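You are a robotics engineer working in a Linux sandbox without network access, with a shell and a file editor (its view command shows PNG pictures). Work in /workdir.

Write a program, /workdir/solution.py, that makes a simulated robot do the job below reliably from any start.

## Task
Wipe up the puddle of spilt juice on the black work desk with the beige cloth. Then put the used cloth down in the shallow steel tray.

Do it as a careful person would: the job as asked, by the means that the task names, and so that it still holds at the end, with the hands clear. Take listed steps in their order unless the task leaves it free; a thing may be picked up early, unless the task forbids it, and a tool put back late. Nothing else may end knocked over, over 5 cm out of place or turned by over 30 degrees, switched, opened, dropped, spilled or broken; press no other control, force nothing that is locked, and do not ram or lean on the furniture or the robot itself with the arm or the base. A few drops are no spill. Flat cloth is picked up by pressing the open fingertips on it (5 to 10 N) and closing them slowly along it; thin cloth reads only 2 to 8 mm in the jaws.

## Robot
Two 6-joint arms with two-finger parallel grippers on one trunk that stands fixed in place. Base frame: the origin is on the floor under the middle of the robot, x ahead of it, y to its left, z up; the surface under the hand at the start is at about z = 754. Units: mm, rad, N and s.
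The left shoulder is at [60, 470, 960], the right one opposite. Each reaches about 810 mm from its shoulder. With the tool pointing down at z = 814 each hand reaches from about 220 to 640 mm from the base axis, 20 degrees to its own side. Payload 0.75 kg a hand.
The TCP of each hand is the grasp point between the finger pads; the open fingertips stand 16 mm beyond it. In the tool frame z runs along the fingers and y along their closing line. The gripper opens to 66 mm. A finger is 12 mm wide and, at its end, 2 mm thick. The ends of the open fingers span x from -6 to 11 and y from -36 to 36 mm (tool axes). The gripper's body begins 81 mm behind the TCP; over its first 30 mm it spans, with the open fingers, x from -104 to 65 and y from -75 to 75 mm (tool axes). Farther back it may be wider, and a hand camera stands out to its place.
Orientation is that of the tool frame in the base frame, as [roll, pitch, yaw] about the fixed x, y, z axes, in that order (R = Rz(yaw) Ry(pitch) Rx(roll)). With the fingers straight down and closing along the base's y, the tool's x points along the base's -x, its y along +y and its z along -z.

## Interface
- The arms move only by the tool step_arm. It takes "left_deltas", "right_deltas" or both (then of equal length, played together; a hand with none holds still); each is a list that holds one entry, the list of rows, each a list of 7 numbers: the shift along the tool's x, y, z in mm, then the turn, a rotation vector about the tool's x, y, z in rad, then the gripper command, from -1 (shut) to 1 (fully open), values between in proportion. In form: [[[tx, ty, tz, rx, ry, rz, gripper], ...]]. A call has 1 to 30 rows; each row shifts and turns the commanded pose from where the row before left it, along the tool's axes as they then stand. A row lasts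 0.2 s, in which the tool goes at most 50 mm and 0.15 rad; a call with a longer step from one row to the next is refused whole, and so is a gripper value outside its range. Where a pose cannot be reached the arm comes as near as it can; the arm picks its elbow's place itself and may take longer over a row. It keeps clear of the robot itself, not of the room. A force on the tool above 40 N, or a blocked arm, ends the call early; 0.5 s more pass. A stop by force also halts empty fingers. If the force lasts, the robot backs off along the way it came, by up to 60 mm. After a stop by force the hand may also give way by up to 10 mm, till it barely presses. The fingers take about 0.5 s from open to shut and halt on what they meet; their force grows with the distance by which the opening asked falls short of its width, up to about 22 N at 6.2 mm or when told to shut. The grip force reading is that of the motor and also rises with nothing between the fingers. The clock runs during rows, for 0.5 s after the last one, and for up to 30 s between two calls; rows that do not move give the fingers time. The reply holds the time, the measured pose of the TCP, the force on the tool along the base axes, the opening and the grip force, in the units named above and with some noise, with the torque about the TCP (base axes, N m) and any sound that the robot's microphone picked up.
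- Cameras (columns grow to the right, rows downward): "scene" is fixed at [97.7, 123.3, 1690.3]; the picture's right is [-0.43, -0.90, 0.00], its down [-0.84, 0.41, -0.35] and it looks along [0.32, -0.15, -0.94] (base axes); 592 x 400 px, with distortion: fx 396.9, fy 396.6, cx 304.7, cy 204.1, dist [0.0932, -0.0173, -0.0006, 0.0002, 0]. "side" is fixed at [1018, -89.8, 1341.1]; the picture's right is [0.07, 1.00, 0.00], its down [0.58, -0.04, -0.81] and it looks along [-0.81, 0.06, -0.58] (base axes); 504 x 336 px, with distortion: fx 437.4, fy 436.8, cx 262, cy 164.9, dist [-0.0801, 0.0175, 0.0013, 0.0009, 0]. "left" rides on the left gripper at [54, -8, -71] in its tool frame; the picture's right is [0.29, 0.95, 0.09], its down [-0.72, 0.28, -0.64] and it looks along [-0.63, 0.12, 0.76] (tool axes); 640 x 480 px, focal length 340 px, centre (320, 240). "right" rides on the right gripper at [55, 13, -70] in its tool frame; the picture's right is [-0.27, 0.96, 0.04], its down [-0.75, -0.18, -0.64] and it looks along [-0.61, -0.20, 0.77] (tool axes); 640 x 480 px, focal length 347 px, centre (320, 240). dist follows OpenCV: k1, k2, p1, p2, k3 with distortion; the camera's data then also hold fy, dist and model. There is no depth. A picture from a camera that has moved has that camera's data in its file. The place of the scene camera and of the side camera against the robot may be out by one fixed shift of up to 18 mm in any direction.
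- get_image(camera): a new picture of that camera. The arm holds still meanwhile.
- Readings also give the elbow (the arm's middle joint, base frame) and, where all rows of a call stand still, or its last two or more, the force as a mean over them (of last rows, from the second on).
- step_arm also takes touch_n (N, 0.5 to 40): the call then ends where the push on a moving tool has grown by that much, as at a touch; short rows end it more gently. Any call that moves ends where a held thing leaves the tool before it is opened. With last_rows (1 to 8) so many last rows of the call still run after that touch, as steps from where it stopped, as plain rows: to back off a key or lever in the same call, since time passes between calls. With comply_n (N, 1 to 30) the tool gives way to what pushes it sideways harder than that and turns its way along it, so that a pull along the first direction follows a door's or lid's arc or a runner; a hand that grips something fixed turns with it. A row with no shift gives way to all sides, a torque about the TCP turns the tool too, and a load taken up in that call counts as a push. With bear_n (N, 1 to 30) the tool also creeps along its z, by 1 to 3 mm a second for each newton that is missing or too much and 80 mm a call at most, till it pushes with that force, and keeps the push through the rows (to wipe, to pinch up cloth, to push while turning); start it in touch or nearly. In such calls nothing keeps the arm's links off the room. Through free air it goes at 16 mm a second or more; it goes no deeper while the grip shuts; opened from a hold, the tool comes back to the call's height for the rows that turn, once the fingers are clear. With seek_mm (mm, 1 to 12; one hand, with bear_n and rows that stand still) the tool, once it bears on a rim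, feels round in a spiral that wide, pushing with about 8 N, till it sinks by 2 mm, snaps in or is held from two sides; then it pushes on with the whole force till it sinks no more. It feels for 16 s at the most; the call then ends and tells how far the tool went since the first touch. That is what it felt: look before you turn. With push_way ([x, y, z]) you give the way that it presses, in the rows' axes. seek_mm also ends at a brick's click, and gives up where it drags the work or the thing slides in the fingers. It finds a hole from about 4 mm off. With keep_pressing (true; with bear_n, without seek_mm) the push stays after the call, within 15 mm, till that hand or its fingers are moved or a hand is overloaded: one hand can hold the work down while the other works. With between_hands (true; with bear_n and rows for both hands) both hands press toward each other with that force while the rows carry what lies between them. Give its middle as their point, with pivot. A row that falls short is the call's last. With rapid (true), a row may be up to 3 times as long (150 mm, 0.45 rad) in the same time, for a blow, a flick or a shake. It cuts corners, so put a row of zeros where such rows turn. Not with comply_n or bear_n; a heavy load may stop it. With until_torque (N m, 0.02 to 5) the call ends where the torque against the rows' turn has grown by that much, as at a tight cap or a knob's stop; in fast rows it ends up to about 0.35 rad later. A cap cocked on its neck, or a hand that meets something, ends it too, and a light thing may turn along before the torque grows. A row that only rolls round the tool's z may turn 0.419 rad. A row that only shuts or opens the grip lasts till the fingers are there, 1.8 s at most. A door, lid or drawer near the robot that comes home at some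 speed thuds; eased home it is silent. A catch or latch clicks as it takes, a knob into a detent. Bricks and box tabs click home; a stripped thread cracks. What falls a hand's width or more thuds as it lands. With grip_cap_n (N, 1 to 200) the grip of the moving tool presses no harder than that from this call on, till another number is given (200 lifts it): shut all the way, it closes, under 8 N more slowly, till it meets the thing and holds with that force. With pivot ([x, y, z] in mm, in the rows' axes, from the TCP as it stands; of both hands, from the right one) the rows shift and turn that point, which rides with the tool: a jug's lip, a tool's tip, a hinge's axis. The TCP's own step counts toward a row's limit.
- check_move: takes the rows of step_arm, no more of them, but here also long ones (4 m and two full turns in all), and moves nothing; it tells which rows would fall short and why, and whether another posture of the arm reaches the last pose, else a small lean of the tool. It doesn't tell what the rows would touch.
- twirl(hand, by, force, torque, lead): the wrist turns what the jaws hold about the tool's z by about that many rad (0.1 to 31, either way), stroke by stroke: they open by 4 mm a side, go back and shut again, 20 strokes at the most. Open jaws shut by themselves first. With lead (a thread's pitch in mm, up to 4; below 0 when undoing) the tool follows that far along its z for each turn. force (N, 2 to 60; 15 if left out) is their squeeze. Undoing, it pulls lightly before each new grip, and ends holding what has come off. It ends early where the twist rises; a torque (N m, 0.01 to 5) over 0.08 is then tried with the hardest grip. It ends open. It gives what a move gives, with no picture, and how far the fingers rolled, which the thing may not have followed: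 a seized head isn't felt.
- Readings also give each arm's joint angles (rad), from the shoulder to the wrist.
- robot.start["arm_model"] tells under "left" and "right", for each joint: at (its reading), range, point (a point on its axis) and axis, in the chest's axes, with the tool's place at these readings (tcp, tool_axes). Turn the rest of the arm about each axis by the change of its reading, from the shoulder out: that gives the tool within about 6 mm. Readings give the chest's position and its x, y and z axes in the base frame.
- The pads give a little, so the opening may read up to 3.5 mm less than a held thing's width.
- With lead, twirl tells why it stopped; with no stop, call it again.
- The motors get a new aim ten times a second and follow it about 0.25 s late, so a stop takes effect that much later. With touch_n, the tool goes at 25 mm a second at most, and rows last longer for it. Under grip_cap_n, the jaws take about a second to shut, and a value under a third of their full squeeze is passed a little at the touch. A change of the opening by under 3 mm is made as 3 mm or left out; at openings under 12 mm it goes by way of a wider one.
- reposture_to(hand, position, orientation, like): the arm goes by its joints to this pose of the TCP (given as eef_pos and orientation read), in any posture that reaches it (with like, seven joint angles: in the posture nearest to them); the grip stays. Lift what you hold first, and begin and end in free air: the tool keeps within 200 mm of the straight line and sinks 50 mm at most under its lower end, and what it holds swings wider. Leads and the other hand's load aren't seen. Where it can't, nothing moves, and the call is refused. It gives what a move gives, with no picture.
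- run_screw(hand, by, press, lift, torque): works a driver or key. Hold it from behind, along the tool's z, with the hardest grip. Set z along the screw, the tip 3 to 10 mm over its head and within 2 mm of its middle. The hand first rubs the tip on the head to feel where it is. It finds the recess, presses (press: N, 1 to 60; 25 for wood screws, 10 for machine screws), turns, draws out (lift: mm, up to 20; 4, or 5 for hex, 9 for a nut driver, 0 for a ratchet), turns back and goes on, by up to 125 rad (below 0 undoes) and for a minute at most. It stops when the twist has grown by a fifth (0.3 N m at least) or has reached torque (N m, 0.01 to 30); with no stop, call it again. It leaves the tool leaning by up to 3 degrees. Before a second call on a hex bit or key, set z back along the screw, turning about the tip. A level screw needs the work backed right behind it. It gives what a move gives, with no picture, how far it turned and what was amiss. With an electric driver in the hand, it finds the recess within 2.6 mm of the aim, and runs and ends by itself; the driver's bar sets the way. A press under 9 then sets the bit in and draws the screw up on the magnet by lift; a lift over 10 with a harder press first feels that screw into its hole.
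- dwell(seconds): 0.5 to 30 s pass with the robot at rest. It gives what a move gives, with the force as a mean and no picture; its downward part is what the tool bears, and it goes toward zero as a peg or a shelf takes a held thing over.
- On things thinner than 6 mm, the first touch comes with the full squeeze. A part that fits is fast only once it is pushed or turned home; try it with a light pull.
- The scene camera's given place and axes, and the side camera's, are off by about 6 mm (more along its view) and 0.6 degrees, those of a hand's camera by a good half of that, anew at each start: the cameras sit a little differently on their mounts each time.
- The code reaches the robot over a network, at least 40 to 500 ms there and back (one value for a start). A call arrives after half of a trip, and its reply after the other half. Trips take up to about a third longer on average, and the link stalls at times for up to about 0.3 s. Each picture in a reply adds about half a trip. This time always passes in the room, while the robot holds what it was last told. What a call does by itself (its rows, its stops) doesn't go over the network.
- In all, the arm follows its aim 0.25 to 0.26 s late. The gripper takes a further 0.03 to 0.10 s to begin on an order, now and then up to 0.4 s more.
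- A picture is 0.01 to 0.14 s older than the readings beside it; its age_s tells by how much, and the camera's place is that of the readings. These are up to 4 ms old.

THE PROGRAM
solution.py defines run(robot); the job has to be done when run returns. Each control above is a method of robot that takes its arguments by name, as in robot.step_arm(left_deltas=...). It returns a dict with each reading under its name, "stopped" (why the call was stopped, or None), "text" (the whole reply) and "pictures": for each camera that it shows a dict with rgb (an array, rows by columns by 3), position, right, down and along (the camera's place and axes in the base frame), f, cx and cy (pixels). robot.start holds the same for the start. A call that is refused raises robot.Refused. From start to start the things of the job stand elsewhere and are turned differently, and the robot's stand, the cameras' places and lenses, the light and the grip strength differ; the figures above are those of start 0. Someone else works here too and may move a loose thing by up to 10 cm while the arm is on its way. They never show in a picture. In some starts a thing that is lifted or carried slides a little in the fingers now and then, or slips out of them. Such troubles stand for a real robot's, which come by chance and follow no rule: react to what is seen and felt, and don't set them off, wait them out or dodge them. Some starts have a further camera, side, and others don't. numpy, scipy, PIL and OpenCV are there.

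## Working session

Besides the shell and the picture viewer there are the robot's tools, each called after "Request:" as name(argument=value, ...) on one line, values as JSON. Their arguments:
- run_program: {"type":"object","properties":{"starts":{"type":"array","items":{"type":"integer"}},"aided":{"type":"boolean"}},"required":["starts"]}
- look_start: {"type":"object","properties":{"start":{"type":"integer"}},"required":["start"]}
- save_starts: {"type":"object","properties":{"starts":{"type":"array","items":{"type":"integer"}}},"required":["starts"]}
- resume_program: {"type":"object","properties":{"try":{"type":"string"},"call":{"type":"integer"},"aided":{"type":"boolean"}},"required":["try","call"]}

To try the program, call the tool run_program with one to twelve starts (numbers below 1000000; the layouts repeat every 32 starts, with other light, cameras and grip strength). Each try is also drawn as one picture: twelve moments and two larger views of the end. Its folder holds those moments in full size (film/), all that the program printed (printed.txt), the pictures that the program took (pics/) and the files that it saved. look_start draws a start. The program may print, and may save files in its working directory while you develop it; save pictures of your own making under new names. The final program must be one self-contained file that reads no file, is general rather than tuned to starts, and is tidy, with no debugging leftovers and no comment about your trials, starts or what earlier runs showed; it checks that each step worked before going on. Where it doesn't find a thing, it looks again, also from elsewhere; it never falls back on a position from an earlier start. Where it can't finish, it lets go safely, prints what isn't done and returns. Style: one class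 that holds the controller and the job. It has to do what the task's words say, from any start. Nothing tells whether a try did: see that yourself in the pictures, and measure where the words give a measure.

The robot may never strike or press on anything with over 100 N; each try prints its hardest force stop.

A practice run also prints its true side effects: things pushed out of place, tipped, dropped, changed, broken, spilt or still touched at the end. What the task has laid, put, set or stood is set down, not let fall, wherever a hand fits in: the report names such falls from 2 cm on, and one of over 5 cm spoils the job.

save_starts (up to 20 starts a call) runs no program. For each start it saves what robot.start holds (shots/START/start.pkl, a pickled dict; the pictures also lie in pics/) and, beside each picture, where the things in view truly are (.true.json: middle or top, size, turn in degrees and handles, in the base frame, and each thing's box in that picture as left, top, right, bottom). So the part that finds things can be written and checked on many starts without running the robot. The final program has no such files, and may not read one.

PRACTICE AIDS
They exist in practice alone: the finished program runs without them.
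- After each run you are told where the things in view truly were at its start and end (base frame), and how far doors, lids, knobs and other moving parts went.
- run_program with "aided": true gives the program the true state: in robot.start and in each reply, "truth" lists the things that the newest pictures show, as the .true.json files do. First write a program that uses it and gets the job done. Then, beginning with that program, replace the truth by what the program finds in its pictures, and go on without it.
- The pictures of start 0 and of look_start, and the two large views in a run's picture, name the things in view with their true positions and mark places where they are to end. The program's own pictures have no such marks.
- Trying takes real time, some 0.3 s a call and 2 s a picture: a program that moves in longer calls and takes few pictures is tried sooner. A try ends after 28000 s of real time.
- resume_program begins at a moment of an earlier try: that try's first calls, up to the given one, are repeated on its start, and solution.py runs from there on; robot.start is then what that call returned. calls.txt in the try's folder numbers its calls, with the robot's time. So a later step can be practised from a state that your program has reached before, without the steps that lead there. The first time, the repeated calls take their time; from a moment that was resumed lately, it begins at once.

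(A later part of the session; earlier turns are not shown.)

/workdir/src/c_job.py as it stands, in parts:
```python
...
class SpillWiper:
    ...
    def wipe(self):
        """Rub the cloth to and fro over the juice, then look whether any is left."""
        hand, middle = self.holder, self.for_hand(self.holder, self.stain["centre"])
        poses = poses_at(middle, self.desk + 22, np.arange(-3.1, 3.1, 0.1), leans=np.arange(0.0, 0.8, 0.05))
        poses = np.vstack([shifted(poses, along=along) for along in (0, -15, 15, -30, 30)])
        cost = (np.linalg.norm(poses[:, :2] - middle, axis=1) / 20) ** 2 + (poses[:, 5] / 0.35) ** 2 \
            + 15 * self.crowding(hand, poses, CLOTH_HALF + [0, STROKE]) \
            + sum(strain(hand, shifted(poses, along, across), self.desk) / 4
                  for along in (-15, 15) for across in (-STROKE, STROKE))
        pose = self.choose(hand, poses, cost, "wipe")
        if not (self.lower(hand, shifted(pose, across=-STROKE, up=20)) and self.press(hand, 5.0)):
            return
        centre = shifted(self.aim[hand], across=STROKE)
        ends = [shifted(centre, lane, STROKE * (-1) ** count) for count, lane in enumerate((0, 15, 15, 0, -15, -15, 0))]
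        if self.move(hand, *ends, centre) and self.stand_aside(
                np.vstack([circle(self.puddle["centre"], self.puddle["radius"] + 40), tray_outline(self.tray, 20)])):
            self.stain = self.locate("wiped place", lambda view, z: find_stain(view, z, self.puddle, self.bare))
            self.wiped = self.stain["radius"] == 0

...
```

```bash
            _log(f"  {name}", *[_short(x) for x in a], "->", _short(r), *([f"ties={[(t[0][0], t[2].round(1).tolist()) for t in self.ties]} desk={self.desk:.1f}"] if name in ("survey", "pick_up") else []))
        return r
    setattr(_Dev, name, g)
for _n in _WRAP: _wrap(_n)

def run(robot):
    spy = _Spy(robot); job = spy.job = _Dev(spy)
    try: job.run()
    except Exception: print(_tb.format_exc())
    finally:
        open("log.txt", "w").write("\n".join(_LOG) + "\n")
        _pickle.dump(job.views, open("views.pkl", "wb"))
        print("t", job.readings["t"], "steps", [l.split()[0] for l in _LOG if l[0] != " "])
EOF
cat > build.sh <<'EOF'
#!/bin/bash
# build.sh dev|quiet|final
cd /workdir
cat src/a_head.py src/b_vision.py src/c_job.py > solution.py
if [ "$1" != final ]; then
  python3 - "$1" >> solution.py <<'PY'
import re,sys
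names=re.findall(r"    def (\w+)\(self",open('/workdir/src/c_job.py').read())
skip={'__init__','rows','send','move','aloft','rise','work_jaws','park','look','offset','for_hand','viewpoints','crowding','hand_for','picker','do_job','run','give_up','tray_pose','goal','measured','width','plane'}
print("\n_SNAP =",sys.argv[1]=='dev')
print("_WRAP =",[n for n in names if n not in skip])
PY
  cat src/z_dev.py >> solution.py
  [ -n "$2" ] && cat "$2" >> solution.py
fi
python3 -c "import ast;ast.parse(open('/workdir/solution.py').read())" && wc -l solution.py
EOF
chmod +x build.sh && ./build.sh dev
cat > mock.py <<'EOF'
"""Dry run of the motion logic on a saved start: ideal arms, start pictures only."""
import sys,os,numpy as np,time
from lib import load,truth
from scipy.spatial.transform import Rotation as R
def mock(s,verbose):
    G={};exec(open('/workdir/solution.py').read(),G)
    class Mock:
        class Refused(Exception):pass
        def __init__(m):
            m.start=load(s);m.l={k:v for k,v in m.start.items() if k not in('pictures','arm_model')}
            m.p={h:np.array(m.l[h+'_eef_pos'],float) for h in('left','right')};m.R={h:R.from_euler('xyz',m.l[h+'_orientation']) for h in m.p}
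        def step_arm(m,**kw):
            l=dict(m.l)
            for h in m.p:
                if h+'_deltas' not in kw: continue
                rows=kw[h+'_deltas'][0];assert 1<=len(rows)<=30
                for r in rows:
                    assert np.linalg.norm(r[:3])<=50 and np.linalg.norm(r[3:6])<=.15 and abs(r[6])<=1,r
                    m.p[h]=m.p[h]+m.R[h].apply(r[:3]);m.R[h]=m.R[h]*R.from_rotvec(r[3:6])
                p=m.p[h].copy();p[2]=max(p[2],772)
                l[h+'_eef_pos']=list(p);l[h+'_orientation']=list(m.R[h].as_euler('xyz'));l[h+'_wrist_force']=[0,0,round(float(p[2]-m.p[h][2]),1)];l[h+'_grip_width']=max(10,33*(1+r[6]))
            l['t']=round(l['t']+.2*len(rows)+.6,1);l['stopped']=None;m.l=l;return l
        def get_image(m,camera): return {'pictures':{camera:m.start['pictures'][camera]}}
    os.makedirs('/tmp/mock',exist_ok=True);os.chdir('/tmp/mock');t=time.process_time();print('==',s);G['run'](Mock())
    for l in G['_LOG']:
        if verbose>1 or (verbose and 'choose' in l): print(l[:220])
    print('cpu',round(time.process_time()-t,1))
for s in sys.argv[2:]: mock(int(s),int(sys.argv[1]))
EOF
python3 mock.py 1 1 20 5 8 14 13 21 116
```

```text
949 solution.py
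== 1
Not done: wiping up the juice and putting the cloth in the tray, because too many steps had to be done over.
t 555.0 steps ['survey', 'pick_up', 'wipe', 'wipe', 'wipe', 'wipe', 'wipe', 'wipe', 'wipe', 'wipe', 'wipe', 'wipe', 'wipe', 'wipe', 'wipe', 'wipe', 'wipe', 'wipe', 'wipe', 'wipe', 'wipe', 'lay_down']
  choose right <(11424, 6)> <(11424,)> reach the tray -> [268.81, -13.02, 805.0, 1.51, -0.0, 0.0]
  choose right <(496, 6)> <(496,)> see the puddle -> [337.6, -186.0, 815.0, 0.9, 0.0, 0.0]
  choose right <(5760, 6)> <(5760,)> pinch the cloth -> [573.15, -253.74, 772.0, 6.24, 0.0, 0.1]
  choose right <(4960, 6)> <(4960,)> wipe -> [356.25, -162.5, 772.0, 2.1, 0.0, 0.0]
  choose right <(189, 6)> <(189,)> stand aside -> [453.76, -161.85, 895.0, 1.96, 0.0, 0.0]
  choose right <(4960, 6)> <(4960,)> wipe -> [360.0, -161.25, 772.0, -0.8, 0.0, 0.0]
  choose right <(189, 6)> <(189,)> stand aside -> [436.31, -82.71, 895.0, -0.8, 0.0, -0.0]
  choose right <(4960, 6)> <(4960,)> wipe -> [360.0, -161.25, 772.0, -0.8, 0.0, 0.0]
  choose right <(189, 6)> <(189,)> stand aside -> [436.31, -82.71, 895.0, -0.8, 0.0, -0.0]
  choose right <(4960, 6)> <(4960,)> wipe -> [360.0, -161.25, 772.0, -0.8, 0.0, 0.0]
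  choose right <(189, 6)> <(189,)> stand aside -> [436.31, -82.71, 895.0, -0.8, 0.0, -0.0]
  choose right <(4960, 6)> <(4960,)> wipe -> [360.0, -161.25, 772.0, -0.8, 0.0, 0.0]
  choose right <(189, 6)> <(189,)> stand aside -> [436.31, -82.71, 895.0, -0.8, 0.0, -0.0]
  choose right <(4960, 6)> <(4960,)> wipe -> [360.0, -161.25, 772.0, -0.8, 0.0, 0.0]
  choose right <(189, 6)> <(189,)> stand aside -> [436.31, -82.71, 895.0, -0.8, 0.0, -0.0]
  choose right <(4960, 6)> <(4960,)> wipe -> [360.0, -161.25, 772.0, -0.8, 0.0, 0.0]
  choose right <(189, 6)> <(189,)> stand aside -> [436.31, -82.71, 895.0, -0.8, 0.0, -0.0]
  choose right <(4960, 6)> <(4960,)> wipe -> [360.0, -161.25, 772.0, -0.8, 0.0, 0.0]
  choose right <(189, 6)> <(189,)> stand aside -> [436.31, -82.71, 895.0, -0.8, 0.0, -0.0]
  choose right <(4960, 6)> <(4960,)> wipe -> [360.0, -161.25, 772.0, -0.8, 0.0, 0.0]
  choose right <(189, 6)> <(189,)> stand aside -> [436.31, -82.71, 895.0, -0.8, 0.0, -0.0]
  choose right <(4960, 6)> <(4960,)> wipe -> [360.0, -161.25, 772.0, -0.8, 0.0, 0.0]
  choose right <(189, 6)> <(189,)> stand aside -> [436.31, -82.71, 895.0, -0.8, 0.0, -0.0]
  choose right <(4960, 6)> <(4960,)> wipe -> [360.0, -161.25, 772.0, -0.8, 0.0, 0.0]
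  choose right <(189, 6)> <(189,)> stand aside -> [436.31, -82.71, 895.0, -0.8, 0.0, -0.0]
  choose right <(4960, 6)> <(4960,)> wipe -> [360.0, -161.25, 772.0, -0.8, 0.0, 0.0]
  choose right <(189, 6)> <(189,)> stand aside -> [436.31, -82.71, 895.0, -0.8, 0.0, -0.0]
  choose right <(4960, 6)> <(4960,)> wipe -> [360.0, -161.25, 772.0, -0.8, 0.0, 0.0]
  choose right <(189, 6)> <(189,)> stand aside -> [436.31, -82.71, 895.0, -0.8, 0.0, -0.0]
  choose right <(4960, 6)> <(4960,)> wipe -> [360.0, -161.25, 772.0, -0.8, 0.0, 0.0]
  choose right <(189, 6)> <(189,)> stand aside -> [436.31, -82.71, 895.0, -0.8, 0.0, -0.0]
  choose right <(4960, 6)> <(4960,)> wipe -> [360.0, -161.25, 772.0, -0.8, 0.0, 0.0]
  choose right <(189, 6)> <(189,)> stand aside -> [436.31, -82.71, 895.0, -0.8, 0.0, -0.0]
  choose right <(4960, 6)> <(4960,)> wipe -> [360.0, -161.25, 772.0, -0.8, 0.0, 0.0]
  choose right <(189, 6)> <(189,)> stand aside -> [436.31, -82.71, 895.0, -0.8, 0.0, -0.0]
  choose right <(4960, 6)> <(4960,)> wipe -> [360.0, -161.25, 772.0, -0.8, 0.0, 0.0]
  choose right <(189, 6)> <(189,)> stand aside -> [436.31, -82.71, 895.0, -0.8, 0.0, -0.0]
  choose right <(4960, 6)> <(4960,)> wipe -> [360.0, -161.25, 772.0, -0.8, 0.0, 0.0]
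  choose right <(189, 6)> <(189,)> stand aside -> [436.31, -82.71, 895.0, -0.8, 0.0, -0.0]
  choose right <(4960, 6)> <(4960,)> wipe -> [360.0, -161.25, 772.0, -0.8, 0.0, 0.0]
  choose right <(189, 6)> <(189,)> stand aside -> [436.31, -82.71, 895.0, -0.8, 0.0, -0.0]
  choose right <(2388, 6)> <(2388,)> lay the cloth down -> [356.25, -187.5, 784.0, 0.76, 0.0, 0.0]
cpu 8.6
== 20
Not done: wiping up the juice and putting the cloth in the tray, because too many steps had to be done over.
t 603.4 steps ['survey', 'pick_up', 'wipe', 'wipe', 'wipe', 'wipe', 'wipe', 'wipe', 'wipe', 'wipe', 'wipe', 'wipe', 'wipe', 'wipe', 'wipe', 'wipe', 'wipe', 'wipe', 'wipe', 'wipe', 'wipe', 'lay_down']
  choose right <(11424, 6)> <(11424,)> reach the tray -> [479.37, 24.68, 805.0, 0.44, 0.24, 0.42]
  choose right <(496, 6)> <(496,)> see the puddle -> [339.92, -346.88, 815.0, 0.5, 0.0, 0.0]
  choose right <(5760, 6)> <(5760,)> pinch the cloth -> [466.31, -538.83, 772.0, 5.59, 0.0, 0.0]
  choose right <(4960, 6)> <(4960,)> wipe -> [366.25, -332.5, 772.0, 0.4, 0.0, 0.0]
  choose right <(189, 6)> <(189,)> stand aside -> [313.07, -186.53, 895.0, 0.82, 0.0, 0.0]
  choose right <(4960, 6)> <(4960,)> wipe -> [367.5, -332.5, 772.0, 0.8, 0.0, 0.0]
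  choose right <(189, 6)> <(189,)> stand aside -> [286.81, -216.71, 895.0, 1.22, 0.0, 0.0]
  choose right <(4960, 6)> <(4960,)> wipe -> [367.77, -333.21, 772.0, 0.2, 0.0, 0.0]
  choose right <(189, 6)> <(189,)> stand aside -> [340.89, -157.75, 895.0, 0.62, 0.0, -0.0]
  choose right <(4960, 6)> <(4960,)> wipe -> [367.5, -332.5, 772.0, 0.8, 0.0, 0.0]
  choose right <(189, 6)> <(189,)> stand aside -> [286.81, -216.71, 895.0, 1.22, 0.0, 0.0]
  choose right <(4960, 6)> <(4960,)> wipe -> [367.77, -333.21, 772.0, 0.2, 0.0, 0.0]
  choose right <(189, 6)> <(189,)> stand aside -> [340.89, -157.75, 895.0, 0.62, -0.0, -0.0]
  choose right <(4960, 6)> <(4960,)> wipe -> [367.5, -332.5, 772.0, 0.8, 0.0, 0.0]
  choose right <(189, 6)> <(189,)> stand aside -> [286.81, -216.71, 895.0, 1.22, 0.0, 0.0]
  choose right <(4960, 6)> <(4960,)> wipe -> [367.77, -333.21, 772.0, 0.2, 0.0, 0.0]
  choose right <(189, 6)> <(189,)> stand aside -> [340.89, -157.75, 895.0, 0.62, 0.0, -0.0]
  choose right <(4960, 6)> <(4960,)> wipe -> [367.5, -332.5, 772.0, 0.8, 0.0, 0.0]
  choose right <(189, 6)> <(189,)> stand aside -> [286.81, -216.71, 895.0, 1.22, 0.0, 0.0]
  choose right <(4960, 6)> <(4960,)> wipe -> [367.77, -333.21, 772.0, 0.2, 0.0, 0.0]
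  choose right <(189, 6)> <(189,)> stand aside -> [340.89, -157.75, 895.0, 0.62, 0.0, -0.0]
  choose right <(4960, 6)> <(4960,)> wipe -> [367.5, -332.5, 772.0, 0.8, 0.0, 0.0]
  choose right <(189, 6)> <(189,)> stand aside -> [286.81, -216.71, 895.0, 1.22, 0.0, 0.0]
  choose right <(4960, 6)> <(4960,)> wipe -> [367.77, -333.21, 772.0, 0.2, 0.0, 0.0]
  choose right <(189, 6)> <(189,)> stand aside -> [340.89, -157.75, 895.0, 0.62, 0.0, 0.0]
  choose right <(4960, 6)> <(4960,)> wipe -> [367.5, -332.5, 772.0, 0.8, 0.0, 0.0]
  choose right <(189, 6)> <(189,)> stand aside -> [286.81, -216.71, 895.0, 1.22, 0.0, 0.0]
  choose right <(4960, 6)> <(4960,)> wipe -> [367.77, -333.21, 772.0, 0.2, 0.0, 0.0]
  choose right <(189, 6)> <(189,)> stand aside -> [340.89, -157.75, 895.0, 0.62, 0.0, 0.0]
  choose right <(4960, 6)> <(4960,)> wipe -> [367.5, -332.5, 772.0, 0.8, 0.0, 0.0]
  choose right <(189, 6)> <(189,)> stand aside -> [286.81, -216.71, 895.0, 1.22, 0.0, 0.0]
  choose right <(4960, 6)> <(4960,)> wipe -> [367.77, -333.21, 772.0, 0.2, 0.0, 0.0]
  choose right <(189, 6)> <(189,)> stand aside -> [340.89, -157.75, 895.0, 0.62, 0.0, 0.0]
  choose right <(4960, 6)> <(4960,)> wipe -> [367.5, -332.5, 772.0, 0.8, 0.0, 0.0]
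  choose right <(189, 6)> <(189,)> stand aside -> [286.81, -216.71, 895.0, 1.22, -0.0, 0.0]
  choose right <(4960, 6)> <(4960,)> wipe -> [367.77, -333.21, 772.0, 0.2, 0.0, 0.0]
  choose right <(189, 6)> <(189,)> stand aside -> [340.89, -157.75, 895.0, 0.62, 0.0, 0.0]
  choose right <(4960, 6)> <(4960,)> wipe -> [367.5, -332.5, 772.0, 0.8, 0.0, 0.0]
  choose right <(189, 6)> <(189,)> stand aside -> [286.81, -216.71, 895.0, 1.22, -0.0, 0.0]
  choose right <(4960, 6)> <(4960,)> wipe -> [367.77, -333.21, 772.0, 0.2, 0.0, 0.0]
  choose right <(189, 6)> <(189,)> stand aside -> [340.89, -157.75, 895.0, 0.62, 0.0, 0.0]
  choose right <(4488, 6)> <(4488,)> lay the cloth down -> [466.25, -282.5, 784.0, 0.43, 0.0, 0.0]
cpu 8.2
== 5
Not done: wiping up the juice and putting the cloth in the tray, because too many steps had to be done over.
t 619.4 steps ['survey', 'pick_up', 'wipe', 'wipe', 'wipe', 'wipe', 'wipe', 'wipe', 'wipe', 'wipe', 'wipe', 'wipe', 'wipe', 'wipe', 'wipe', 'wipe', 'wipe', 'wipe', 'wipe', 'wipe', 'wipe', 'lay_down']
  choose right <(11424, 6)> <(11424,)> reach the tray -> [329.4, -469.66, 805.0, -0.7, -0.0, 0.0]
  choose right <(496, 6)> <(496,)> see the puddle -> [200.1, -303.5, 815.0, 0.9, 0.0, 0.0]
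  choose right <(5760, 6)> <(5760,)> pinch the cloth -> [676.14, -584.42, 772.0, 6.89, 0.0, 0.45]
  choose right <(4960, 6)> <(4960,)> wipe -> [232.88, -285.02, 772.0, 2.8, 0.0, 0.15]
  choose right <(189, 6)> <(189,)> stand aside -> [268.99, -60.22, 895.0, 3.08, 0.0, 0.15]
  choose right <(4960, 6)> <(4960,)> wipe -> [235.38, -283.77, 772.0, 2.8, 0.0, 0.05]
  choose right <(189, 6)> <(189,)> stand aside -> [270.55, -61.01, 895.0, 3.08, 0.0, 0.05]
  choose right <(4960, 6)> <(4960,)> wipe -> [234.13, -283.77, 772.0, 2.8, 0.0, 0.1]
  choose right <(189, 6)> <(189,)> stand aside -> [269.09, -60.27, 895.0, 3.08, -0.0, 0.1]
  choose right <(4960, 6)> <(4960,)> wipe -> [234.13, -283.77, 772.0, 2.8, 0.0, 0.1]
  choose right <(189, 6)> <(189,)> stand aside -> [269.09, -60.27, 895.0, 3.08, 0.0, 0.1]
  choose right <(4960, 6)> <(4960,)> wipe -> [234.13, -283.77, 772.0, 2.8, 0.0, 0.1]
  choose right <(189, 6)> <(189,)> stand aside -> [269.09, -60.27, 895.0, 3.08, -0.0, 0.1]
  choose right <(4960, 6)> <(4960,)> wipe -> [234.13, -283.77, 772.0, 2.8, 0.0, 0.1]
  choose right <(189, 6)> <(189,)> stand aside -> [269.09, -60.27, 895.0, 3.08, 0.0, 0.1]
  choose right <(4960, 6)> <(4960,)> wipe -> [234.13, -283.77, 772.0, 2.8, 0.0, 0.1]
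  choose right <(189, 6)> <(189,)> stand aside -> [269.09, -60.27, 895.0, 3.08, -0.0, 0.1]
  choose right <(4960, 6)> <(4960,)> wipe -> [234.13, -283.77, 772.0, 2.8, 0.0, 0.1]
  choose right <(189, 6)> <(189,)> stand aside -> [269.09, -60.27, 895.0, 3.08, -0.0, 0.1]
  choose right <(4960, 6)> <(4960,)> wipe -> [234.13, -283.77, 772.0, 2.8, 0.0, 0.1]
  choose right <(189, 6)> <(189,)> stand aside -> [269.09, -60.27, 895.0, 3.08, -0.0, 0.1]
  choose right <(4960, 6)> <(4960,)> wipe -> [234.13, -283.77, 772.0, 2.8, 0.0, 0.1]
  choose right <(189, 6)> <(189,)> stand aside -> [269.09, -60.27, 895.0, 3.08, -0.0, 0.1]
  choose right <(4960, 6)> <(4960,)> wipe -> [234.13, -283.77, 772.0, 2.8, 0.0, 0.1]
  choose right <(189, 6)> <(189,)> stand aside -> [269.09, -60.27, 895.0, 3.08, 0.0, 0.1]
  choose right <(4960, 6)> <(4960,)> wipe -> [234.13, -283.77, 772.0, 2.8, 0.0, 0.1]
  choose right <(189, 6)> <(189,)> stand aside -> [269.09, -60.27, 895.0, 3.08, 0.0, 0.1]
  choose right <(4960, 6)> <(4960,)> wipe -> [234.13, -283.77, 772.0, 2.8, 0.0, 0.1]
  choose right <(189, 6)> <(189,)> stand aside -> [269.09, -60.27, 895.0, 3.08, -0.0, 0.1]
  choose right <(4960, 6)> <(4960,)> wipe -> [234.13, -283.77, 772.0, 2.8, 0.0, 0.1]
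  choose right <(189, 6)> <(189,)> stand aside -> [269.09, -60.27, 895.0, 3.08, -0.0, 0.1]
  choose right <(4960, 6)> <(4960,)> wipe -> [234.13, -283.77, 772.0, 2.8, 0.0, 0.1]
  choose right <(189, 6)> <(189,)> stand aside -> [269.09, -60.27, 895.0, 3.08, -0.0, 0.1]
  choose right <(4960, 6)> <(4960,)> wipe -> [234.13, -283.77, 772.0, 2.8, 0.0, 0.1]
  choose right <(189, 6)> <(189,)> stand aside -> [269.09, -60.27, 895.0, 3.08, -0.0, 0.1]
  choose right <(4960, 6)> <(4960,)> wipe -> [234.13, -283.77, 772.0, 2.8, 0.0, 0.1]
  choose right <(189, 6)> <(189,)> stand aside -> [269.09, -60.27, 895.0, 3.08, -0.0, 0.1]
  choose right <(4960, 6)> <(4960,)> wipe -> [234.13, -283.77, 772.0, 2.8, 0.0, 0.1]
  choose right <(189, 6)> <(189,)> stand aside -> [269.09, -60.27, 895.0, 3.08, -0.0, 0.1]
  choose right <(4960, 6)> <(4960,)> wipe -> [234.13, -283.77, 772.0, 2.8, 0.0, 0.1]
  choose right <(189, 6)> <(189,)> stand aside -> [269.09, -60.27, 895.0, 3.08, -0.0, 0.1]
  choose right <(3648, 6)> <(3648,)> lay the cloth down -> [318.75, -205.0, 784.0, 0.8, 0.0, 0.0]
cpu 7.7
== 8
Not done: wiping up the juice and putting the cloth in the tray, because the left hand has no pose to wipe.
t 41.2 steps ['survey', 'pick_up', 'wipe', 'lay_down']
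  choose left <(11424, 6)> <(11424,)> reach the tray -> [772.85, 330.52, 805.0, 0.06, -0.24, 0.72]
  choose left <(496, 6)> <(496,)> see the puddle -> [736.4, 512.0, 803.0, 0.1, 0.0, 0.55]
  choose left <(5760, 6)> <(5760,)> pinch the cloth -> [574.99, 582.29, 760.0, 0.06, 0.0, 0.0]
  choose left <(1308, 6)> <(1308,)> lay the cloth down -> [439.56, 203.35, 772.0, -0.62, 0.0, 0.0]
cpu 1.8
== 14
Not done: wiping up the juice and putting the cloth in the tray, because too many steps had to be done over.
t 526.2 steps ['survey', 'pick_up', 'wipe', 'wipe', 'wipe', 'wipe', 'wipe', 'wipe', 'wipe', 'wipe', 'wipe', 'wipe', 'wipe', 'wipe', 'wipe', 'wipe', 'wipe', 'wipe', 'wipe', 'wipe', 'wipe', 'lay_down']
  choose right <(11424, 6)> <(11424,)> reach the tray -> [522.51, -777.97, 805.0, -1.99, 0.08, 0.06]
  choose right <(496, 6)> <(496,)> see the puddle -> [265.14, -835.76, 815.0, -1.1, 0.0, 0.0]
  choose right <(5760, 6)> <(5760,)> pinch the cloth -> [207.77, -1090.08, 772.0, 4.82, 0.0, 0.45]
  choose right <(4960, 6)> <(4960,)> wipe -> [278.75, -862.5, 772.0, -1.4, 0.0, 0.0]
  choose right <(189, 6)> <(189,)> stand aside -> [182.46, -787.18, 895.0, -1.54, 0.0, 0.0]
  choose right <(4960, 6)> <(4960,)> wipe -> [279.81, -864.47, 772.0, -1.4, 0.0, 0.0]
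  choose right <(189, 6)> <(189,)> stand aside -> [182.43, -787.19, 895.0, -1.54, 0.0, 0.0]
  choose right <(4960, 6)> <(4960,)> wipe -> [279.81, -864.47, 772.0, -1.4, 0.0, 0.0]
  choose right <(189, 6)> <(189,)> stand aside -> [182.43, -787.19, 895.0, -1.54, 0.0, 0.0]
  choose right <(4960, 6)> <(4960,)> wipe -> [279.81, -864.47, 772.0, -1.4, 0.0, 0.0]
  choose right <(189, 6)> <(189,)> stand aside -> [182.43, -787.19, 895.0, -1.54, 0.0, 0.0]
  choose right <(4960, 6)> <(4960,)> wipe -> [279.81, -864.47, 772.0, -1.4, 0.0, 0.0]
  choose right <(189, 6)> <(189,)> stand aside -> [182.43, -787.19, 895.0, -1.54, 0.0, 0.0]
  choose right <(4960, 6)> <(4960,)> wipe -> [279.81, -864.47, 772.0, -1.4, 0.0, 0.0]
  choose right <(189, 6)> <(189,)> stand aside -> [182.43, -787.19, 895.0, -1.54, 0.0, 0.0]
  choose right <(4960, 6)> <(4960,)> wipe -> [279.81, -864.47, 772.0, -1.4, 0.0, 0.0]
  choose right <(189, 6)> <(189,)> stand aside -> [182.43, -787.19, 895.0, -1.54, 0.0, 0.0]
  choose right <(4960, 6)> <(4960,)> wipe -> [279.81, -864.47, 772.0, -1.4, 0.0, 0.0]
  choose right <(189, 6)> <(189,)> stand aside -> [182.43, -787.19, 895.0, -1.54, 0.0, 0.0]
  choose right <(4960, 6)> <(4960,)> wipe -> [279.81, -864.47, 772.0, -1.4, 0.0, 0.0]
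  choose right <(189, 6)> <(189,)> stand aside -> [182.43, -787.19, 895.0, -1.54, 0.0, 0.0]
  choose right <(4960, 6)> <(4960,)> wipe -> [279.81, -864.47, 772.0, -1.4, 0.0, 0.0]
  choose right <(189, 6)> <(189,)> stand aside -> [182.43, -787.19, 895.0, -1.54, 0.0, 0.0]
  choose right <(4960, 6)> <(4960,)> wipe -> [279.81, -864.47, 772.0, -1.4, 0.0, 0.0]
  choose right <(189, 6)> <(189,)> stand aside -> [182.43, -787.19, 895.0, -1.54, 0.0, 0.0]
  choose right <(4960, 6)> <(4960,)> wipe -> [279.81, -864.47, 772.0, -1.4, 0.0, 0.0]
  choose right <(189, 6)> <(189,)> stand aside -> [182.43, -787.19, 895.0, -1.54, 0.0, 0.0]
  choose right <(4960, 6)> <(4960,)> wipe -> [279.81, -864.47, 772.0, -1.4, 0.0, 0.0]
  choose right <(189, 6)> <(189,)> stand aside -> [182.43, -787.19, 895.0, -1.54, 0.0, 0.0]
  choose right <(4960, 6)> <(4960,)> wipe -> [279.81, -864.47, 772.0, -1.4, 0.0, 0.0]
  choose right <(189, 6)> <(189,)> stand aside -> [182.43, -787.19, 895.0, -1.54, 0.0, 0.0]
  choose right <(4960, 6)> <(4960,)> wipe -> [279.81, -864.47, 772.0, -1.4, 0.0, 0.0]
  choose right <(189, 6)> <(189,)> stand aside -> [182.43, -787.19, 895.0, -1.54, 0.0, 0.0]
  choose right <(4960, 6)> <(4960,)> wipe -> [279.81, -864.47, 772.0, -1.4, 0.0, 0.0]
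  choose right <(189, 6)> <(189,)> stand aside -> [182.43, -787.19, 895.0, -1.54, 0.0, 0.0]
  choose right <(4960, 6)> <(4960,)> wipe -> [279.81, -864.47, 772.0, -1.4, 0.0, 0.0]
  choose right <(189, 6)> <(189,)> stand aside -> [182.43, -787.19, 895.0, -1.54, 0.0, 0.0]
  choose right <(4960, 6)> <(4960,)> wipe -> [279.81, -864.47, 772.0, -1.4, 0.0, 0.0]
  choose right <(189, 6)> <(189,)> stand aside -> [182.43, -787.19, 895.0, -1.54, 0.0, 0.0]
  choose right <(4960, 6)> <(4960,)> wipe -> [279.81, -864.47, 772.0, -1.4, 0.0, 0.0]
  choose right <(189, 6)> <(189,)> stand aside -> [182.43, -787.19, 895.0, -1.54, 0.0, 0.0]
  choose right <(2568, 6)> <(2568,)> lay the cloth down -> [278.75, -837.5, 784.0, -1.03, 0.0, 0.0]
cpu 8.5
== 13
Not done: wiping up the juice and putting the cloth in the tray, because too many steps had to be done over.
t 498.0 steps ['survey', 'pick_up', 'wipe', 'wipe', 'wipe', 'wipe', 'wipe', 'wipe', 'wipe', 'wipe', 'wipe', 'wipe', 'wipe', 'wipe', 'wipe', 'wipe', 'wipe', 'wipe', 'wipe', 'wipe', 'wipe', 'lay_down']
  choose left <(11424, 6)> <(11424,)> reach the tray -> [429.56, 157.68, 805.0, -0.07, -0.0, 0.0]
  choose right <(496, 6)> <(496,)> see the puddle -> [397.6, -69.75, 815.0, 0.9, 0.0, 0.0]
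  choose right <(5760, 6)> <(5760,)> pinch the cloth -> [623.69, -133.96, 772.0, 0.12, 0.0, 0.55]
  choose right <(4960, 6)> <(4960,)> wipe -> [412.72, -48.6, 772.0, 0.8, 0.0, 0.1]
  choose right <(189, 6)> <(189,)> stand aside -> [441.24, -212.59, 895.0, 0.52, 0.0, 0.1]
  choose right <(4960, 6)> <(4960,)> wipe -> [411.47, -48.6, 772.0, 0.8, 0.0, 0.1]
  choose right <(189, 6)> <(189,)> stand aside -> [440.79, -211.93, 895.0, 0.52, 0.0, 0.1]
  choose right <(4960, 6)> <(4960,)> wipe -> [411.47, -48.6, 772.0, 0.8, 0.0, 0.1]
  choose right <(189, 6)> <(189,)> stand aside -> [440.79, -211.93, 895.0, 0.52, 0.0, 0.1]
  choose right <(4960, 6)> <(4960,)> wipe -> [411.47, -48.6, 772.0, 0.8, 0.0, 0.1]
  choose right <(189, 6)> <(189,)> stand aside -> [440.79, -211.93, 895.0, 0.52, 0.0, 0.1]
  choose right <(4960, 6)> <(4960,)> wipe -> [411.47, -48.6, 772.0, 0.8, 0.0, 0.1]
  choose right <(189, 6)> <(189,)> stand aside -> [440.79, -211.93, 895.0, 0.52, 0.0, 0.1]
  choose right <(4960, 6)> <(4960,)> wipe -> [411.47, -48.6, 772.0, 0.8, 0.0, 0.1]
  choose right <(189, 6)> <(189,)> stand aside -> [440.79, -211.93, 895.0, 0.52, 0.0, 0.1]
  choose right <(4960, 6)> <(4960,)> wipe -> [411.47, -48.6, 772.0, 0.8, 0.0, 0.1]
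  choose right <(189, 6)> <(189,)> stand aside -> [440.79, -211.93, 895.0, 0.52, 0.0, 0.1]
  choose right <(4960, 6)> <(4960,)> wipe -> [411.47, -48.6, 772.0, 0.8, 0.0, 0.1]
  choose right <(189, 6)> <(189,)> stand aside -> [440.79, -211.93, 895.0, 0.52, 0.0, 0.1]
  choose right <(4960, 6)> <(4960,)> wipe -> [411.47, -48.6, 772.0, 0.8, 0.0, 0.1]
  choose right <(189, 6)> <(189,)> stand aside -> [440.79, -211.93, 895.0, 0.52, 0.0, 0.1]
  choose right <(4960, 6)> <(4960,)> wipe -> [411.47, -48.6, 772.0, 0.8, 0.0, 0.1]
  choose right <(189, 6)> <(189,)> stand aside -> [440.79, -211.93, 895.0, 0.52, 0.0, 0.1]
  choose right <(4960, 6)> <(4960,)> wipe -> [411.47, -48.6, 772.0, 0.8, 0.0, 0.1]
  choose right <(189, 6)> <(189,)> stand aside -> [440.79, -211.93, 895.0, 0.52, 0.0, 0.1]
  choose right <(4960, 6)> <(4960,)> wipe -> [411.47, -48.6, 772.0, 0.8, 0.0, 0.1]
  choose right <(189, 6)> <(189,)> stand aside -> [440.79, -211.93, 895.0, 0.52, 0.0, 0.1]
  choose right <(4960, 6)> <(4960,)> wipe -> [411.47, -48.6, 772.0, 0.8, 0.0, 0.1]
  choose right <(189, 6)> <(189,)> stand aside -> [440.79, -211.93, 895.0, 0.52, 0.0, 0.1]
  choose right <(4960, 6)> <(4960,)> wipe -> [411.47, -48.6, 772.0, 0.8, 0.0, 0.1]
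  choose right <(189, 6)> <(189,)> stand aside -> [440.79, -211.93, 895.0, 0.52, 0.0, 0.1]
  choose right <(4960, 6)> <(4960,)> wipe -> [411.47, -48.6, 772.0, 0.8, 0.0, 0.1]
  choose right <(189, 6)> <(189,)> stand aside -> [440.79, -211.93, 895.0, 0.52, 0.0, 0.1]
  choose right <(4960, 6)> <(4960,)> wipe -> [411.47, -48.6, 772.0, 0.8, 0.0, 0.1]
  choose right <(189, 6)> <(189,)> stand aside -> [440.79, -211.93, 895.0, 0.52, -0.0, 0.1]
  choose right <(4960, 6)> <(4960,)> wipe -> [411.47, -48.6, 772.0, 0.8, 0.0, 0.1]
  choose right <(189, 6)> <(189,)> stand aside -> [440.79, -211.93, 895.0, 0.52, 0.0, 0.1]
  choose right <(4960, 6)> <(4960,)> wipe -> [411.47, -48.6, 772.0, 0.8, 0.0, 0.1]
  choose right <(189, 6)> <(189,)> stand aside -> [440.79, -211.93, 895.0, 0.52, 0.0, 0.1]
  choose right <(4960, 6)> <(4960,)> wipe -> [411.47, -48.6, 772.0, 0.8, 0.0, 0.1]
  choose right <(189, 6)> <(189,)> stand aside -> [440.79, -211.93, 895.0, 0.52, 0.0, 0.1]
  choose right <(1704, 6)> <(1704,)> lay the cloth down -> [387.72, -48.6, 784.0, 0.91, 0.0, 0.0]
cpu 8.5
== 21
Not done: wiping up the juice and putting the cloth in the tray, because too many steps had to be done over.
t 518.2 steps ['survey', 'pick_up', 'wipe', 'wipe', 'wipe', 'wipe', 'wipe', 'wipe', 'wipe', 'wipe', 'wipe', 'wipe', 'wipe', 'wipe', 'wipe', 'wipe', 'wipe', 'wipe', 'wipe', 'wipe', 'wipe', 'lay_down']
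  choose left <(11424, 6)> <(11424,)> reach the tray -> [235.83, 330.04, 805.0, 0.05, -0.0, 0.0]
  choose right <(496, 6)> <(496,)> see the puddle -> [341.35, -103.5, 815.0, 0.9, 0.0, 0.0]
  choose right <(5760, 6)> <(5760,)> pinch the cloth -> [581.13, -152.52, 772.0, 0.12, 0.0, 0.35]
  choose right <(4960, 6)> <(4960,)> wipe -> [360.0, -80.0, 772.0, 0.1, 0.0, 0.0]
  choose right <(189, 6)> <(189,)> stand aside -> [365.9, -244.56, 895.0, -0.18, 0.0, 0.0]
  choose right <(4960, 6)> <(4960,)> wipe -> [360.0, -80.0, 772.0, 0.1, 0.0, 0.0]
  choose right <(189, 6)> <(189,)> stand aside -> [365.9, -244.56, 895.0, -0.18, 0.0, 0.0]
  choose right <(4960, 6)> <(4960,)> wipe -> [360.0, -80.0, 772.0, 0.1, 0.0, 0.0]
  choose right <(189, 6)> <(189,)> stand aside -> [365.9, -244.56, 895.0, -0.18, 0.0, 0.0]
  choose right <(4960, 6)> <(4960,)> wipe -> [360.0, -80.0, 772.0, 0.1, 0.0, 0.0]
  choose right <(189, 6)> <(189,)> stand aside -> [365.9, -244.56, 895.0, -0.18, 0.0, 0.0]
  choose right <(4960, 6)> <(4960,)> wipe -> [360.0, -80.0, 772.0, 0.1, 0.0, 0.0]
  choose right <(189, 6)> <(189,)> stand aside -> [365.9, -244.56, 895.0, -0.18, 0.0, 0.0]
  choose right <(4960, 6)> <(4960,)> wipe -> [360.0, -80.0, 772.0, 0.1, 0.0, 0.0]
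  choose right <(189, 6)> <(189,)> stand aside -> [365.9, -244.56, 895.0, -0.18, 0.0, 0.0]
  choose right <(4960, 6)> <(4960,)> wipe -> [360.0, -80.0, 772.0, 0.1, 0.0, 0.0]
  choose right <(189, 6)> <(189,)> stand aside -> [365.9, -244.56, 895.0, -0.18, 0.0, 0.0]
  choose right <(4960, 6)> <(4960,)> wipe -> [360.0, -80.0, 772.0, 0.1, 0.0, 0.0]
  choose right <(189, 6)> <(189,)> stand aside -> [365.9, -244.56, 895.0, -0.18, 0.0, 0.0]
  choose right <(4960, 6)> <(4960,)> wipe -> [360.0, -80.0, 772.0, 0.1, 0.0, 0.0]
  choose right <(189, 6)> <(189,)> stand aside -> [365.9, -244.56, 895.0, -0.18, 0.0, 0.0]
  choose right <(4960, 6)> <(4960,)> wipe -> [360.0, -80.0, 772.0, 0.1, 0.0, 0.0]
  choose right <(189, 6)> <(189,)> stand aside -> [365.9, -244.56, 895.0, -0.18, 0.0, 0.0]
  choose right <(4960, 6)> <(4960,)> wipe -> [360.0, -80.0, 772.0, 0.1, 0.0, 0.0]
  choose right <(189, 6)> <(189,)> stand aside -> [365.9, -244.56, 895.0, -0.18, 0.0, 0.0]
  choose right <(4960, 6)> <(4960,)> wipe -> [360.0, -80.0, 772.0, 0.1, 0.0, 0.0]
  choose right <(189, 6)> <(189,)> stand aside -> [365.9, -244.56, 895.0, -0.18, 0.0, 0.0]
  choose right <(4960, 6)> <(4960,)> wipe -> [360.0, -80.0, 772.0, 0.1, 0.0, 0.0]
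  choose right <(189, 6)> <(189,)> stand aside -> [365.9, -244.56, 895.0, -0.18, 0.0, 0.0]
  choose right <(4960, 6)> <(4960,)> wipe -> [360.0, -80.0, 772.0, 0.1, 0.0, 0.0]
  choose right <(189, 6)> <(189,)> stand aside -> [365.9, -244.56, 895.0, -0.18, 0.0, 0.0]
  choose right <(4960, 6)> <(4960,)> wipe -> [360.0, -80.0, 772.0, 0.1, 0.0, 0.0]
  choose right <(189, 6)> <(189,)> stand aside -> [365.9, -244.56, 895.0, -0.18, 0.0, 0.0]
  choose right <(4960, 6)> <(4960,)> wipe -> [360.0, -80.0, 772.0, 0.1, 0.0, 0.0]
  choose right <(189, 6)> <(189,)> stand aside -> [365.9, -244.56, 895.0, -0.18, 0.0, 0.0]
  choose right <(4960, 6)> <(4960,)> wipe -> [360.0, -80.0, 772.0, 0.1, 0.0, 0.0]
  choose right <(189, 6)> <(189,)> stand aside -> [365.9, -244.56, 895.0, -0.18, 0.0, 0.0]
  choose right <(4960, 6)> <(4960,)> wipe -> [360.0, -80.0, 772.0, 0.1, 0.0, 0.0]
  choose right <(189, 6)> <(189,)> stand aside -> [365.9, -244.56, 895.0, -0.18, 0.0, 0.0]
  choose right <(4960, 6)> <(4960,)> wipe -> [360.0, -80.0, 772.0, 0.1, 0.0, 0.0]
  choose right <(189, 6)> <(189,)> stand aside -> [365.9, -244.56, 895.0, -0.18, 0.0, 0.0]
  choose right <(2004, 6)> <(2004,)> lay the cloth down -> [335.0, -80.0, 784.0, 0.96, 0.0, 0.0]
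cpu 8.3
== 116
Not done: wiping up the juice and putting the cloth in the tray, because too many steps had to be done over.
t 491.0 steps ['survey', 'pick_up', 'wipe', 'wipe', 'wipe', 'wipe', 'wipe', 'wipe', 'wipe', 'wipe', 'wipe', 'wipe', 'wipe', 'wipe', 'wipe', 'wipe', 'wipe', 'wipe', 'wipe', 'wipe', 'wipe', 'lay_down']
  choose left <(11424, 6)> <(11424,)> reach the tray -> [354.56, 164.43, 805.0, -1.91, -0.0, 0.0]
  choose right <(496, 6)> <(496,)> see the puddle -> [506.17, -188.13, 815.0, 0.5, 0.0, 0.0]
  choose right <(5760, 6)> <(5760,)> pinch the cloth -> [717.02, -240.22, 772.0, 0.17, 0.0, 0.65]
  choose right <(4960, 6)> <(4960,)> wipe -> [503.09, -159.63, 772.0, 0.1, 0.0, 0.15]
  choose right <(189, 6)> <(189,)> stand aside -> [469.91, -261.25, 895.0, -0.04, 0.0, 0.15]
  choose right <(4960, 6)> <(4960,)> wipe -> [500.95, -160.73, 772.0, 0.2, 0.0, 0.1]
  choose right <(189, 6)> <(189,)> stand aside -> [434.15, -279.17, 895.0, 0.06, 0.0, 0.1]
  choose right <(4960, 6)> <(4960,)> wipe -> [500.99, -161.26, 772.0, 0.2, 0.0, 0.1]
  choose right <(189, 6)> <(189,)> stand aside -> [434.31, -279.49, 895.0, 0.06, 0.0, 0.1]
  choose right <(4960, 6)> <(4960,)> wipe -> [500.99, -161.26, 772.0, 0.2, 0.0, 0.1]
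  choose right <(189, 6)> <(189,)> stand aside -> [434.31, -279.49, 895.0, 0.06, 0.0, 0.1]
  choose right <(4960, 6)> <(4960,)> wipe -> [500.99, -161.26, 772.0, 0.2, 0.0, 0.1]
  choose right <(189, 6)> <(189,)> stand aside -> [434.31, -279.49, 895.0, 0.06, 0.0, 0.1]
  choose right <(4960, 6)> <(4960,)> wipe -> [500.99, -161.26, 772.0, 0.2, 0.0, 0.1]
  choose right <(189, 6)> <(189,)> stand aside -> [434.31, -279.49, 895.0, 0.06, 0.0, 0.1]
  choose right <(4960, 6)> <(4960,)> wipe -> [500.99, -161.26, 772.0, 0.2, 0.0, 0.1]
  choose right <(189, 6)> <(189,)> stand aside -> [434.31, -279.49, 895.0, 0.06, 0.0, 0.1]
  choose right <(4960, 6)> <(4960,)> wipe -> [500.99, -161.26, 772.0, 0.2, 0.0, 0.1]
  choose right <(189, 6)> <(189,)> stand aside -> [434.31, -279.49, 895.0, 0.06, 0.0, 0.1]
  choose right <(4960, 6)> <(4960,)> wipe -> [500.99, -161.26, 772.0, 0.2, 0.0, 0.1]
  choose right <(189, 6)> <(189,)> stand aside -> [434.31, -279.49, 895.0, 0.06, 0.0, 0.1]
  choose right <(4960, 6)> <(4960,)> wipe -> [500.99, -161.26, 772.0, 0.2, 0.0, 0.1]
  choose right <(189, 6)> <(189,)> stand aside -> [434.31, -279.49, 895.0, 0.06, 0.0, 0.1]
  choose right <(4960, 6)> <(4960,)> wipe -> [500.99, -161.26, 772.0, 0.2, 0.0, 0.1]
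  choose right <(189, 6)> <(189,)> stand aside -> [434.31, -279.49, 895.0, 0.06, 0.0, 0.1]
  choose right <(4960, 6)> <(4960,)> wipe -> [500.99, -161.26, 772.0, 0.2, 0.0, 0.1]
  choose right <(189, 6)> <(189,)> stand aside -> [434.31, -279.49, 895.0, 0.06, 0.0, 0.1]
  choose right <(4960, 6)> <(4960,)> wipe -> [500.99, -161.26, 772.0, 0.2, 0.0, 0.1]
  choose right <(189, 6)> <(189,)> stand aside -> [434.31, -279.49, 895.0, 0.06, 0.0, 0.1]
  choose right <(4960, 6)> <(4960,)> wipe -> [500.99, -161.26, 772.0, 0.2, 0.0, 0.1]
  choose right <(189, 6)> <(189,)> stand aside -> [434.31, -279.49, 895.0, 0.06, 0.0, 0.1]
  choose right <(4960, 6)> <(4960,)> wipe -> [500.99, -161.26, 772.0, 0.2, 0.0, 0.1]
  choose right <(189, 6)> <(189,)> stand aside -> [434.31, -279.49, 895.0, 0.06, 0.0, 0.1]
  choose right <(4960, 6)> <(4960,)> wipe -> [500.99, -161.26, 772.0, 0.2, 0.0, 0.1]
  choose right <(189, 6)> <(189,)> stand aside -> [434.31, -279.49, 895.0, 0.06, 0.0, 0.1]
  choose right <(4960, 6)> <(4960,)> wipe -> [500.99, -161.26, 772.0, 0.2, 0.0, 0.1]
  choose right <(189, 6)> <(189,)> stand aside -> [434.31, -279.49, 895.0, 0.06, 0.0, 0.1]
  choose right <(4960, 6)> <(4960,)> wipe -> [500.99, -161.26, 772.0, 0.2, 0.0, 0.1]
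  choose right <(189, 6)> <(189,)> stand aside -> [434.31, -279.49, 895.0, 0.06, 0.0, 0.1]
  choose right <(4960, 6)> <(4960,)> wipe -> [500.99, -161.26, 772.0, 0.2, 0.0, 0.1]
  choose right <(189, 6)> <(189,)> stand aside -> [434.31, -279.49, 895.0, 0.06, 0.0, 0.1]
  choose right <(2820, 6)> <(2820,)> lay the cloth down -> [478.14, -134.66, 784.0, 0.62, 0.0, 0.0]
cpu 8.1
```

```bash
cd /workdir && python3 - <<'EOF'
s=open('mock.py').read()
s=s.replace("    class Mock:","    G['find_stain']=lambda v,z,p,b:{'centre':p['centre'],'radius':0.}\n    G['_Dev'].tie=lambda *a:None\n    class Mock:")
open('mock.py','w').write(s)
s=open('src/c_job.py').read()
s=s.replace("for along in (0, -15, 15, -30, 30)])","for along in np.arange(-60, 61, 15)])")
open('src/c_job.py','w').write(s)
EOF
./build.sh dev; python3 mock.py 1 8 13 | head -30
```

```text
949 solution.py
== 8
The juice is wiped up and the cloth lies in the tray.
t 65.2 steps ['survey', 'pick_up', 'wipe', 'put_in_tray']
  choose left <(11424, 6)> <(11424,)> reach the tray -> [772.85, 330.52, 805.0, 0.06, -0.24, 0.72]
  choose left <(496, 6)> <(496,)> see the puddle -> [736.4, 512.0, 803.0, 0.1, 0.0, 0.55]
  choose left <(5760, 6)> <(5760,)> pinch the cloth -> [546.69, 596.44, 760.0, 0.06, 0.0, 0.0]
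  choose left <(8928, 6)> <(8928,)> wipe -> [751.25, 515.0, 760.0, 0.0, 0.0, 0.75]
  choose left <(189, 6)> <(189,)> stand aside -> [605.82, 666.16, 883.0, 0.28, 0.0, 0.75]
  choose left <(189, 6)> <(189,)> stand aside -> [627.85, 588.07, 883.0, 0.14, 0.0, 0.75]
  choose left <(11424, 6)> <(11424,)> reach the tray -> [772.83, 330.6, 793.0, 0.06, -0.24, 0.72]
cpu 2.6
== 13
Not done: putting the cloth in the tray, because too many steps had to be done over.
t 337.8 steps ['survey', 'pick_up', 'wipe', 'lay_down', 'pick_up', 'lay_down', 'pick_up', 'lay_down', 'pick_up', 'lay_down', 'pick_up', 'lay_down', 'pick_up', 'lay_down', 'pick_up', 'lay_down', 'pick_up', 'lay_down', 'pick_up', 'lay_down', 'pick_up', 'lay_down']
  choose left <(11424, 6)> <(11424,)> reach the tray -> [429.56, 157.68, 805.0, -0.07, -0.0, 0.0]
  choose right <(496, 6)> <(496,)> see the puddle -> [397.6, -69.75, 815.0, 0.9, 0.0, 0.0]
  choose right <(5760, 6)> <(5760,)> pinch the cloth -> [626.97, -131.78, 772.0, 0.12, 0.0, 0.55]
  choose right <(8928, 6)> <(8928,)> wipe -> [416.25, -46.25, 772.0, 0.8, 0.0, 0.15]
  choose right <(189, 6)> <(189,)> stand aside -> [441.79, -213.42, 895.0, 0.52, 0.0, 0.15]
  choose right <(1248, 6)> <(1248,)> lay the cloth down -> [366.25, -21.25, 784.0, 2.13, 0.0, 0.0]
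  choose right <(5760, 6)> <(5760,)> pinch the cloth -> [626.97, -131.78, 772.0, 0.12, 0.0, 0.55]
  choose right <(1248, 6)> <(1248,)> lay the cloth down -> [366.25, -21.25, 784.0, 2.13, 0.0, 0.0]
  choose right <(5760, 6)> <(5760,)> pinch the cloth -> [626.97, -131.78, 772.0, 0.12, 0.0, 0.55]
  choose right <(1248, 6)> <(1248,)> lay the cloth down -> [366.25, -21.25, 784.0, 2.13, 0.0, 0.0]
  choose right <(5760, 6)> <(5760,)> pinch the cloth -> [626.97, -131.78, 772.0, 0.12, 0.0, 0.55]
  choose right <(1248, 6)> <(1248,)> lay the cloth down -> [366.25, -21.25, 784.0, 2.13, 0.0, 0.0]
  choose right <(5760, 6)> <(5760,)> pinch the cloth -> [626.97, -131.78, 772.0, 0.12, 0.0, 0.55]
  choose right <(1248, 6)> <(1248,)> lay the cloth down -> [366.25, -21.25, 784.0, 2.13, 0.0, 0.0]
  choose right <(5760, 6)> <(5760,)> pinch the cloth -> [626.97, -131.78, 772.0, 0.12, 0.0, 0.55]
  choose right <(1248, 6)> <(1248,)> lay the cloth down -> [366.25, -21.25, 784.0, 2.13, 0.0, 0.0]
```

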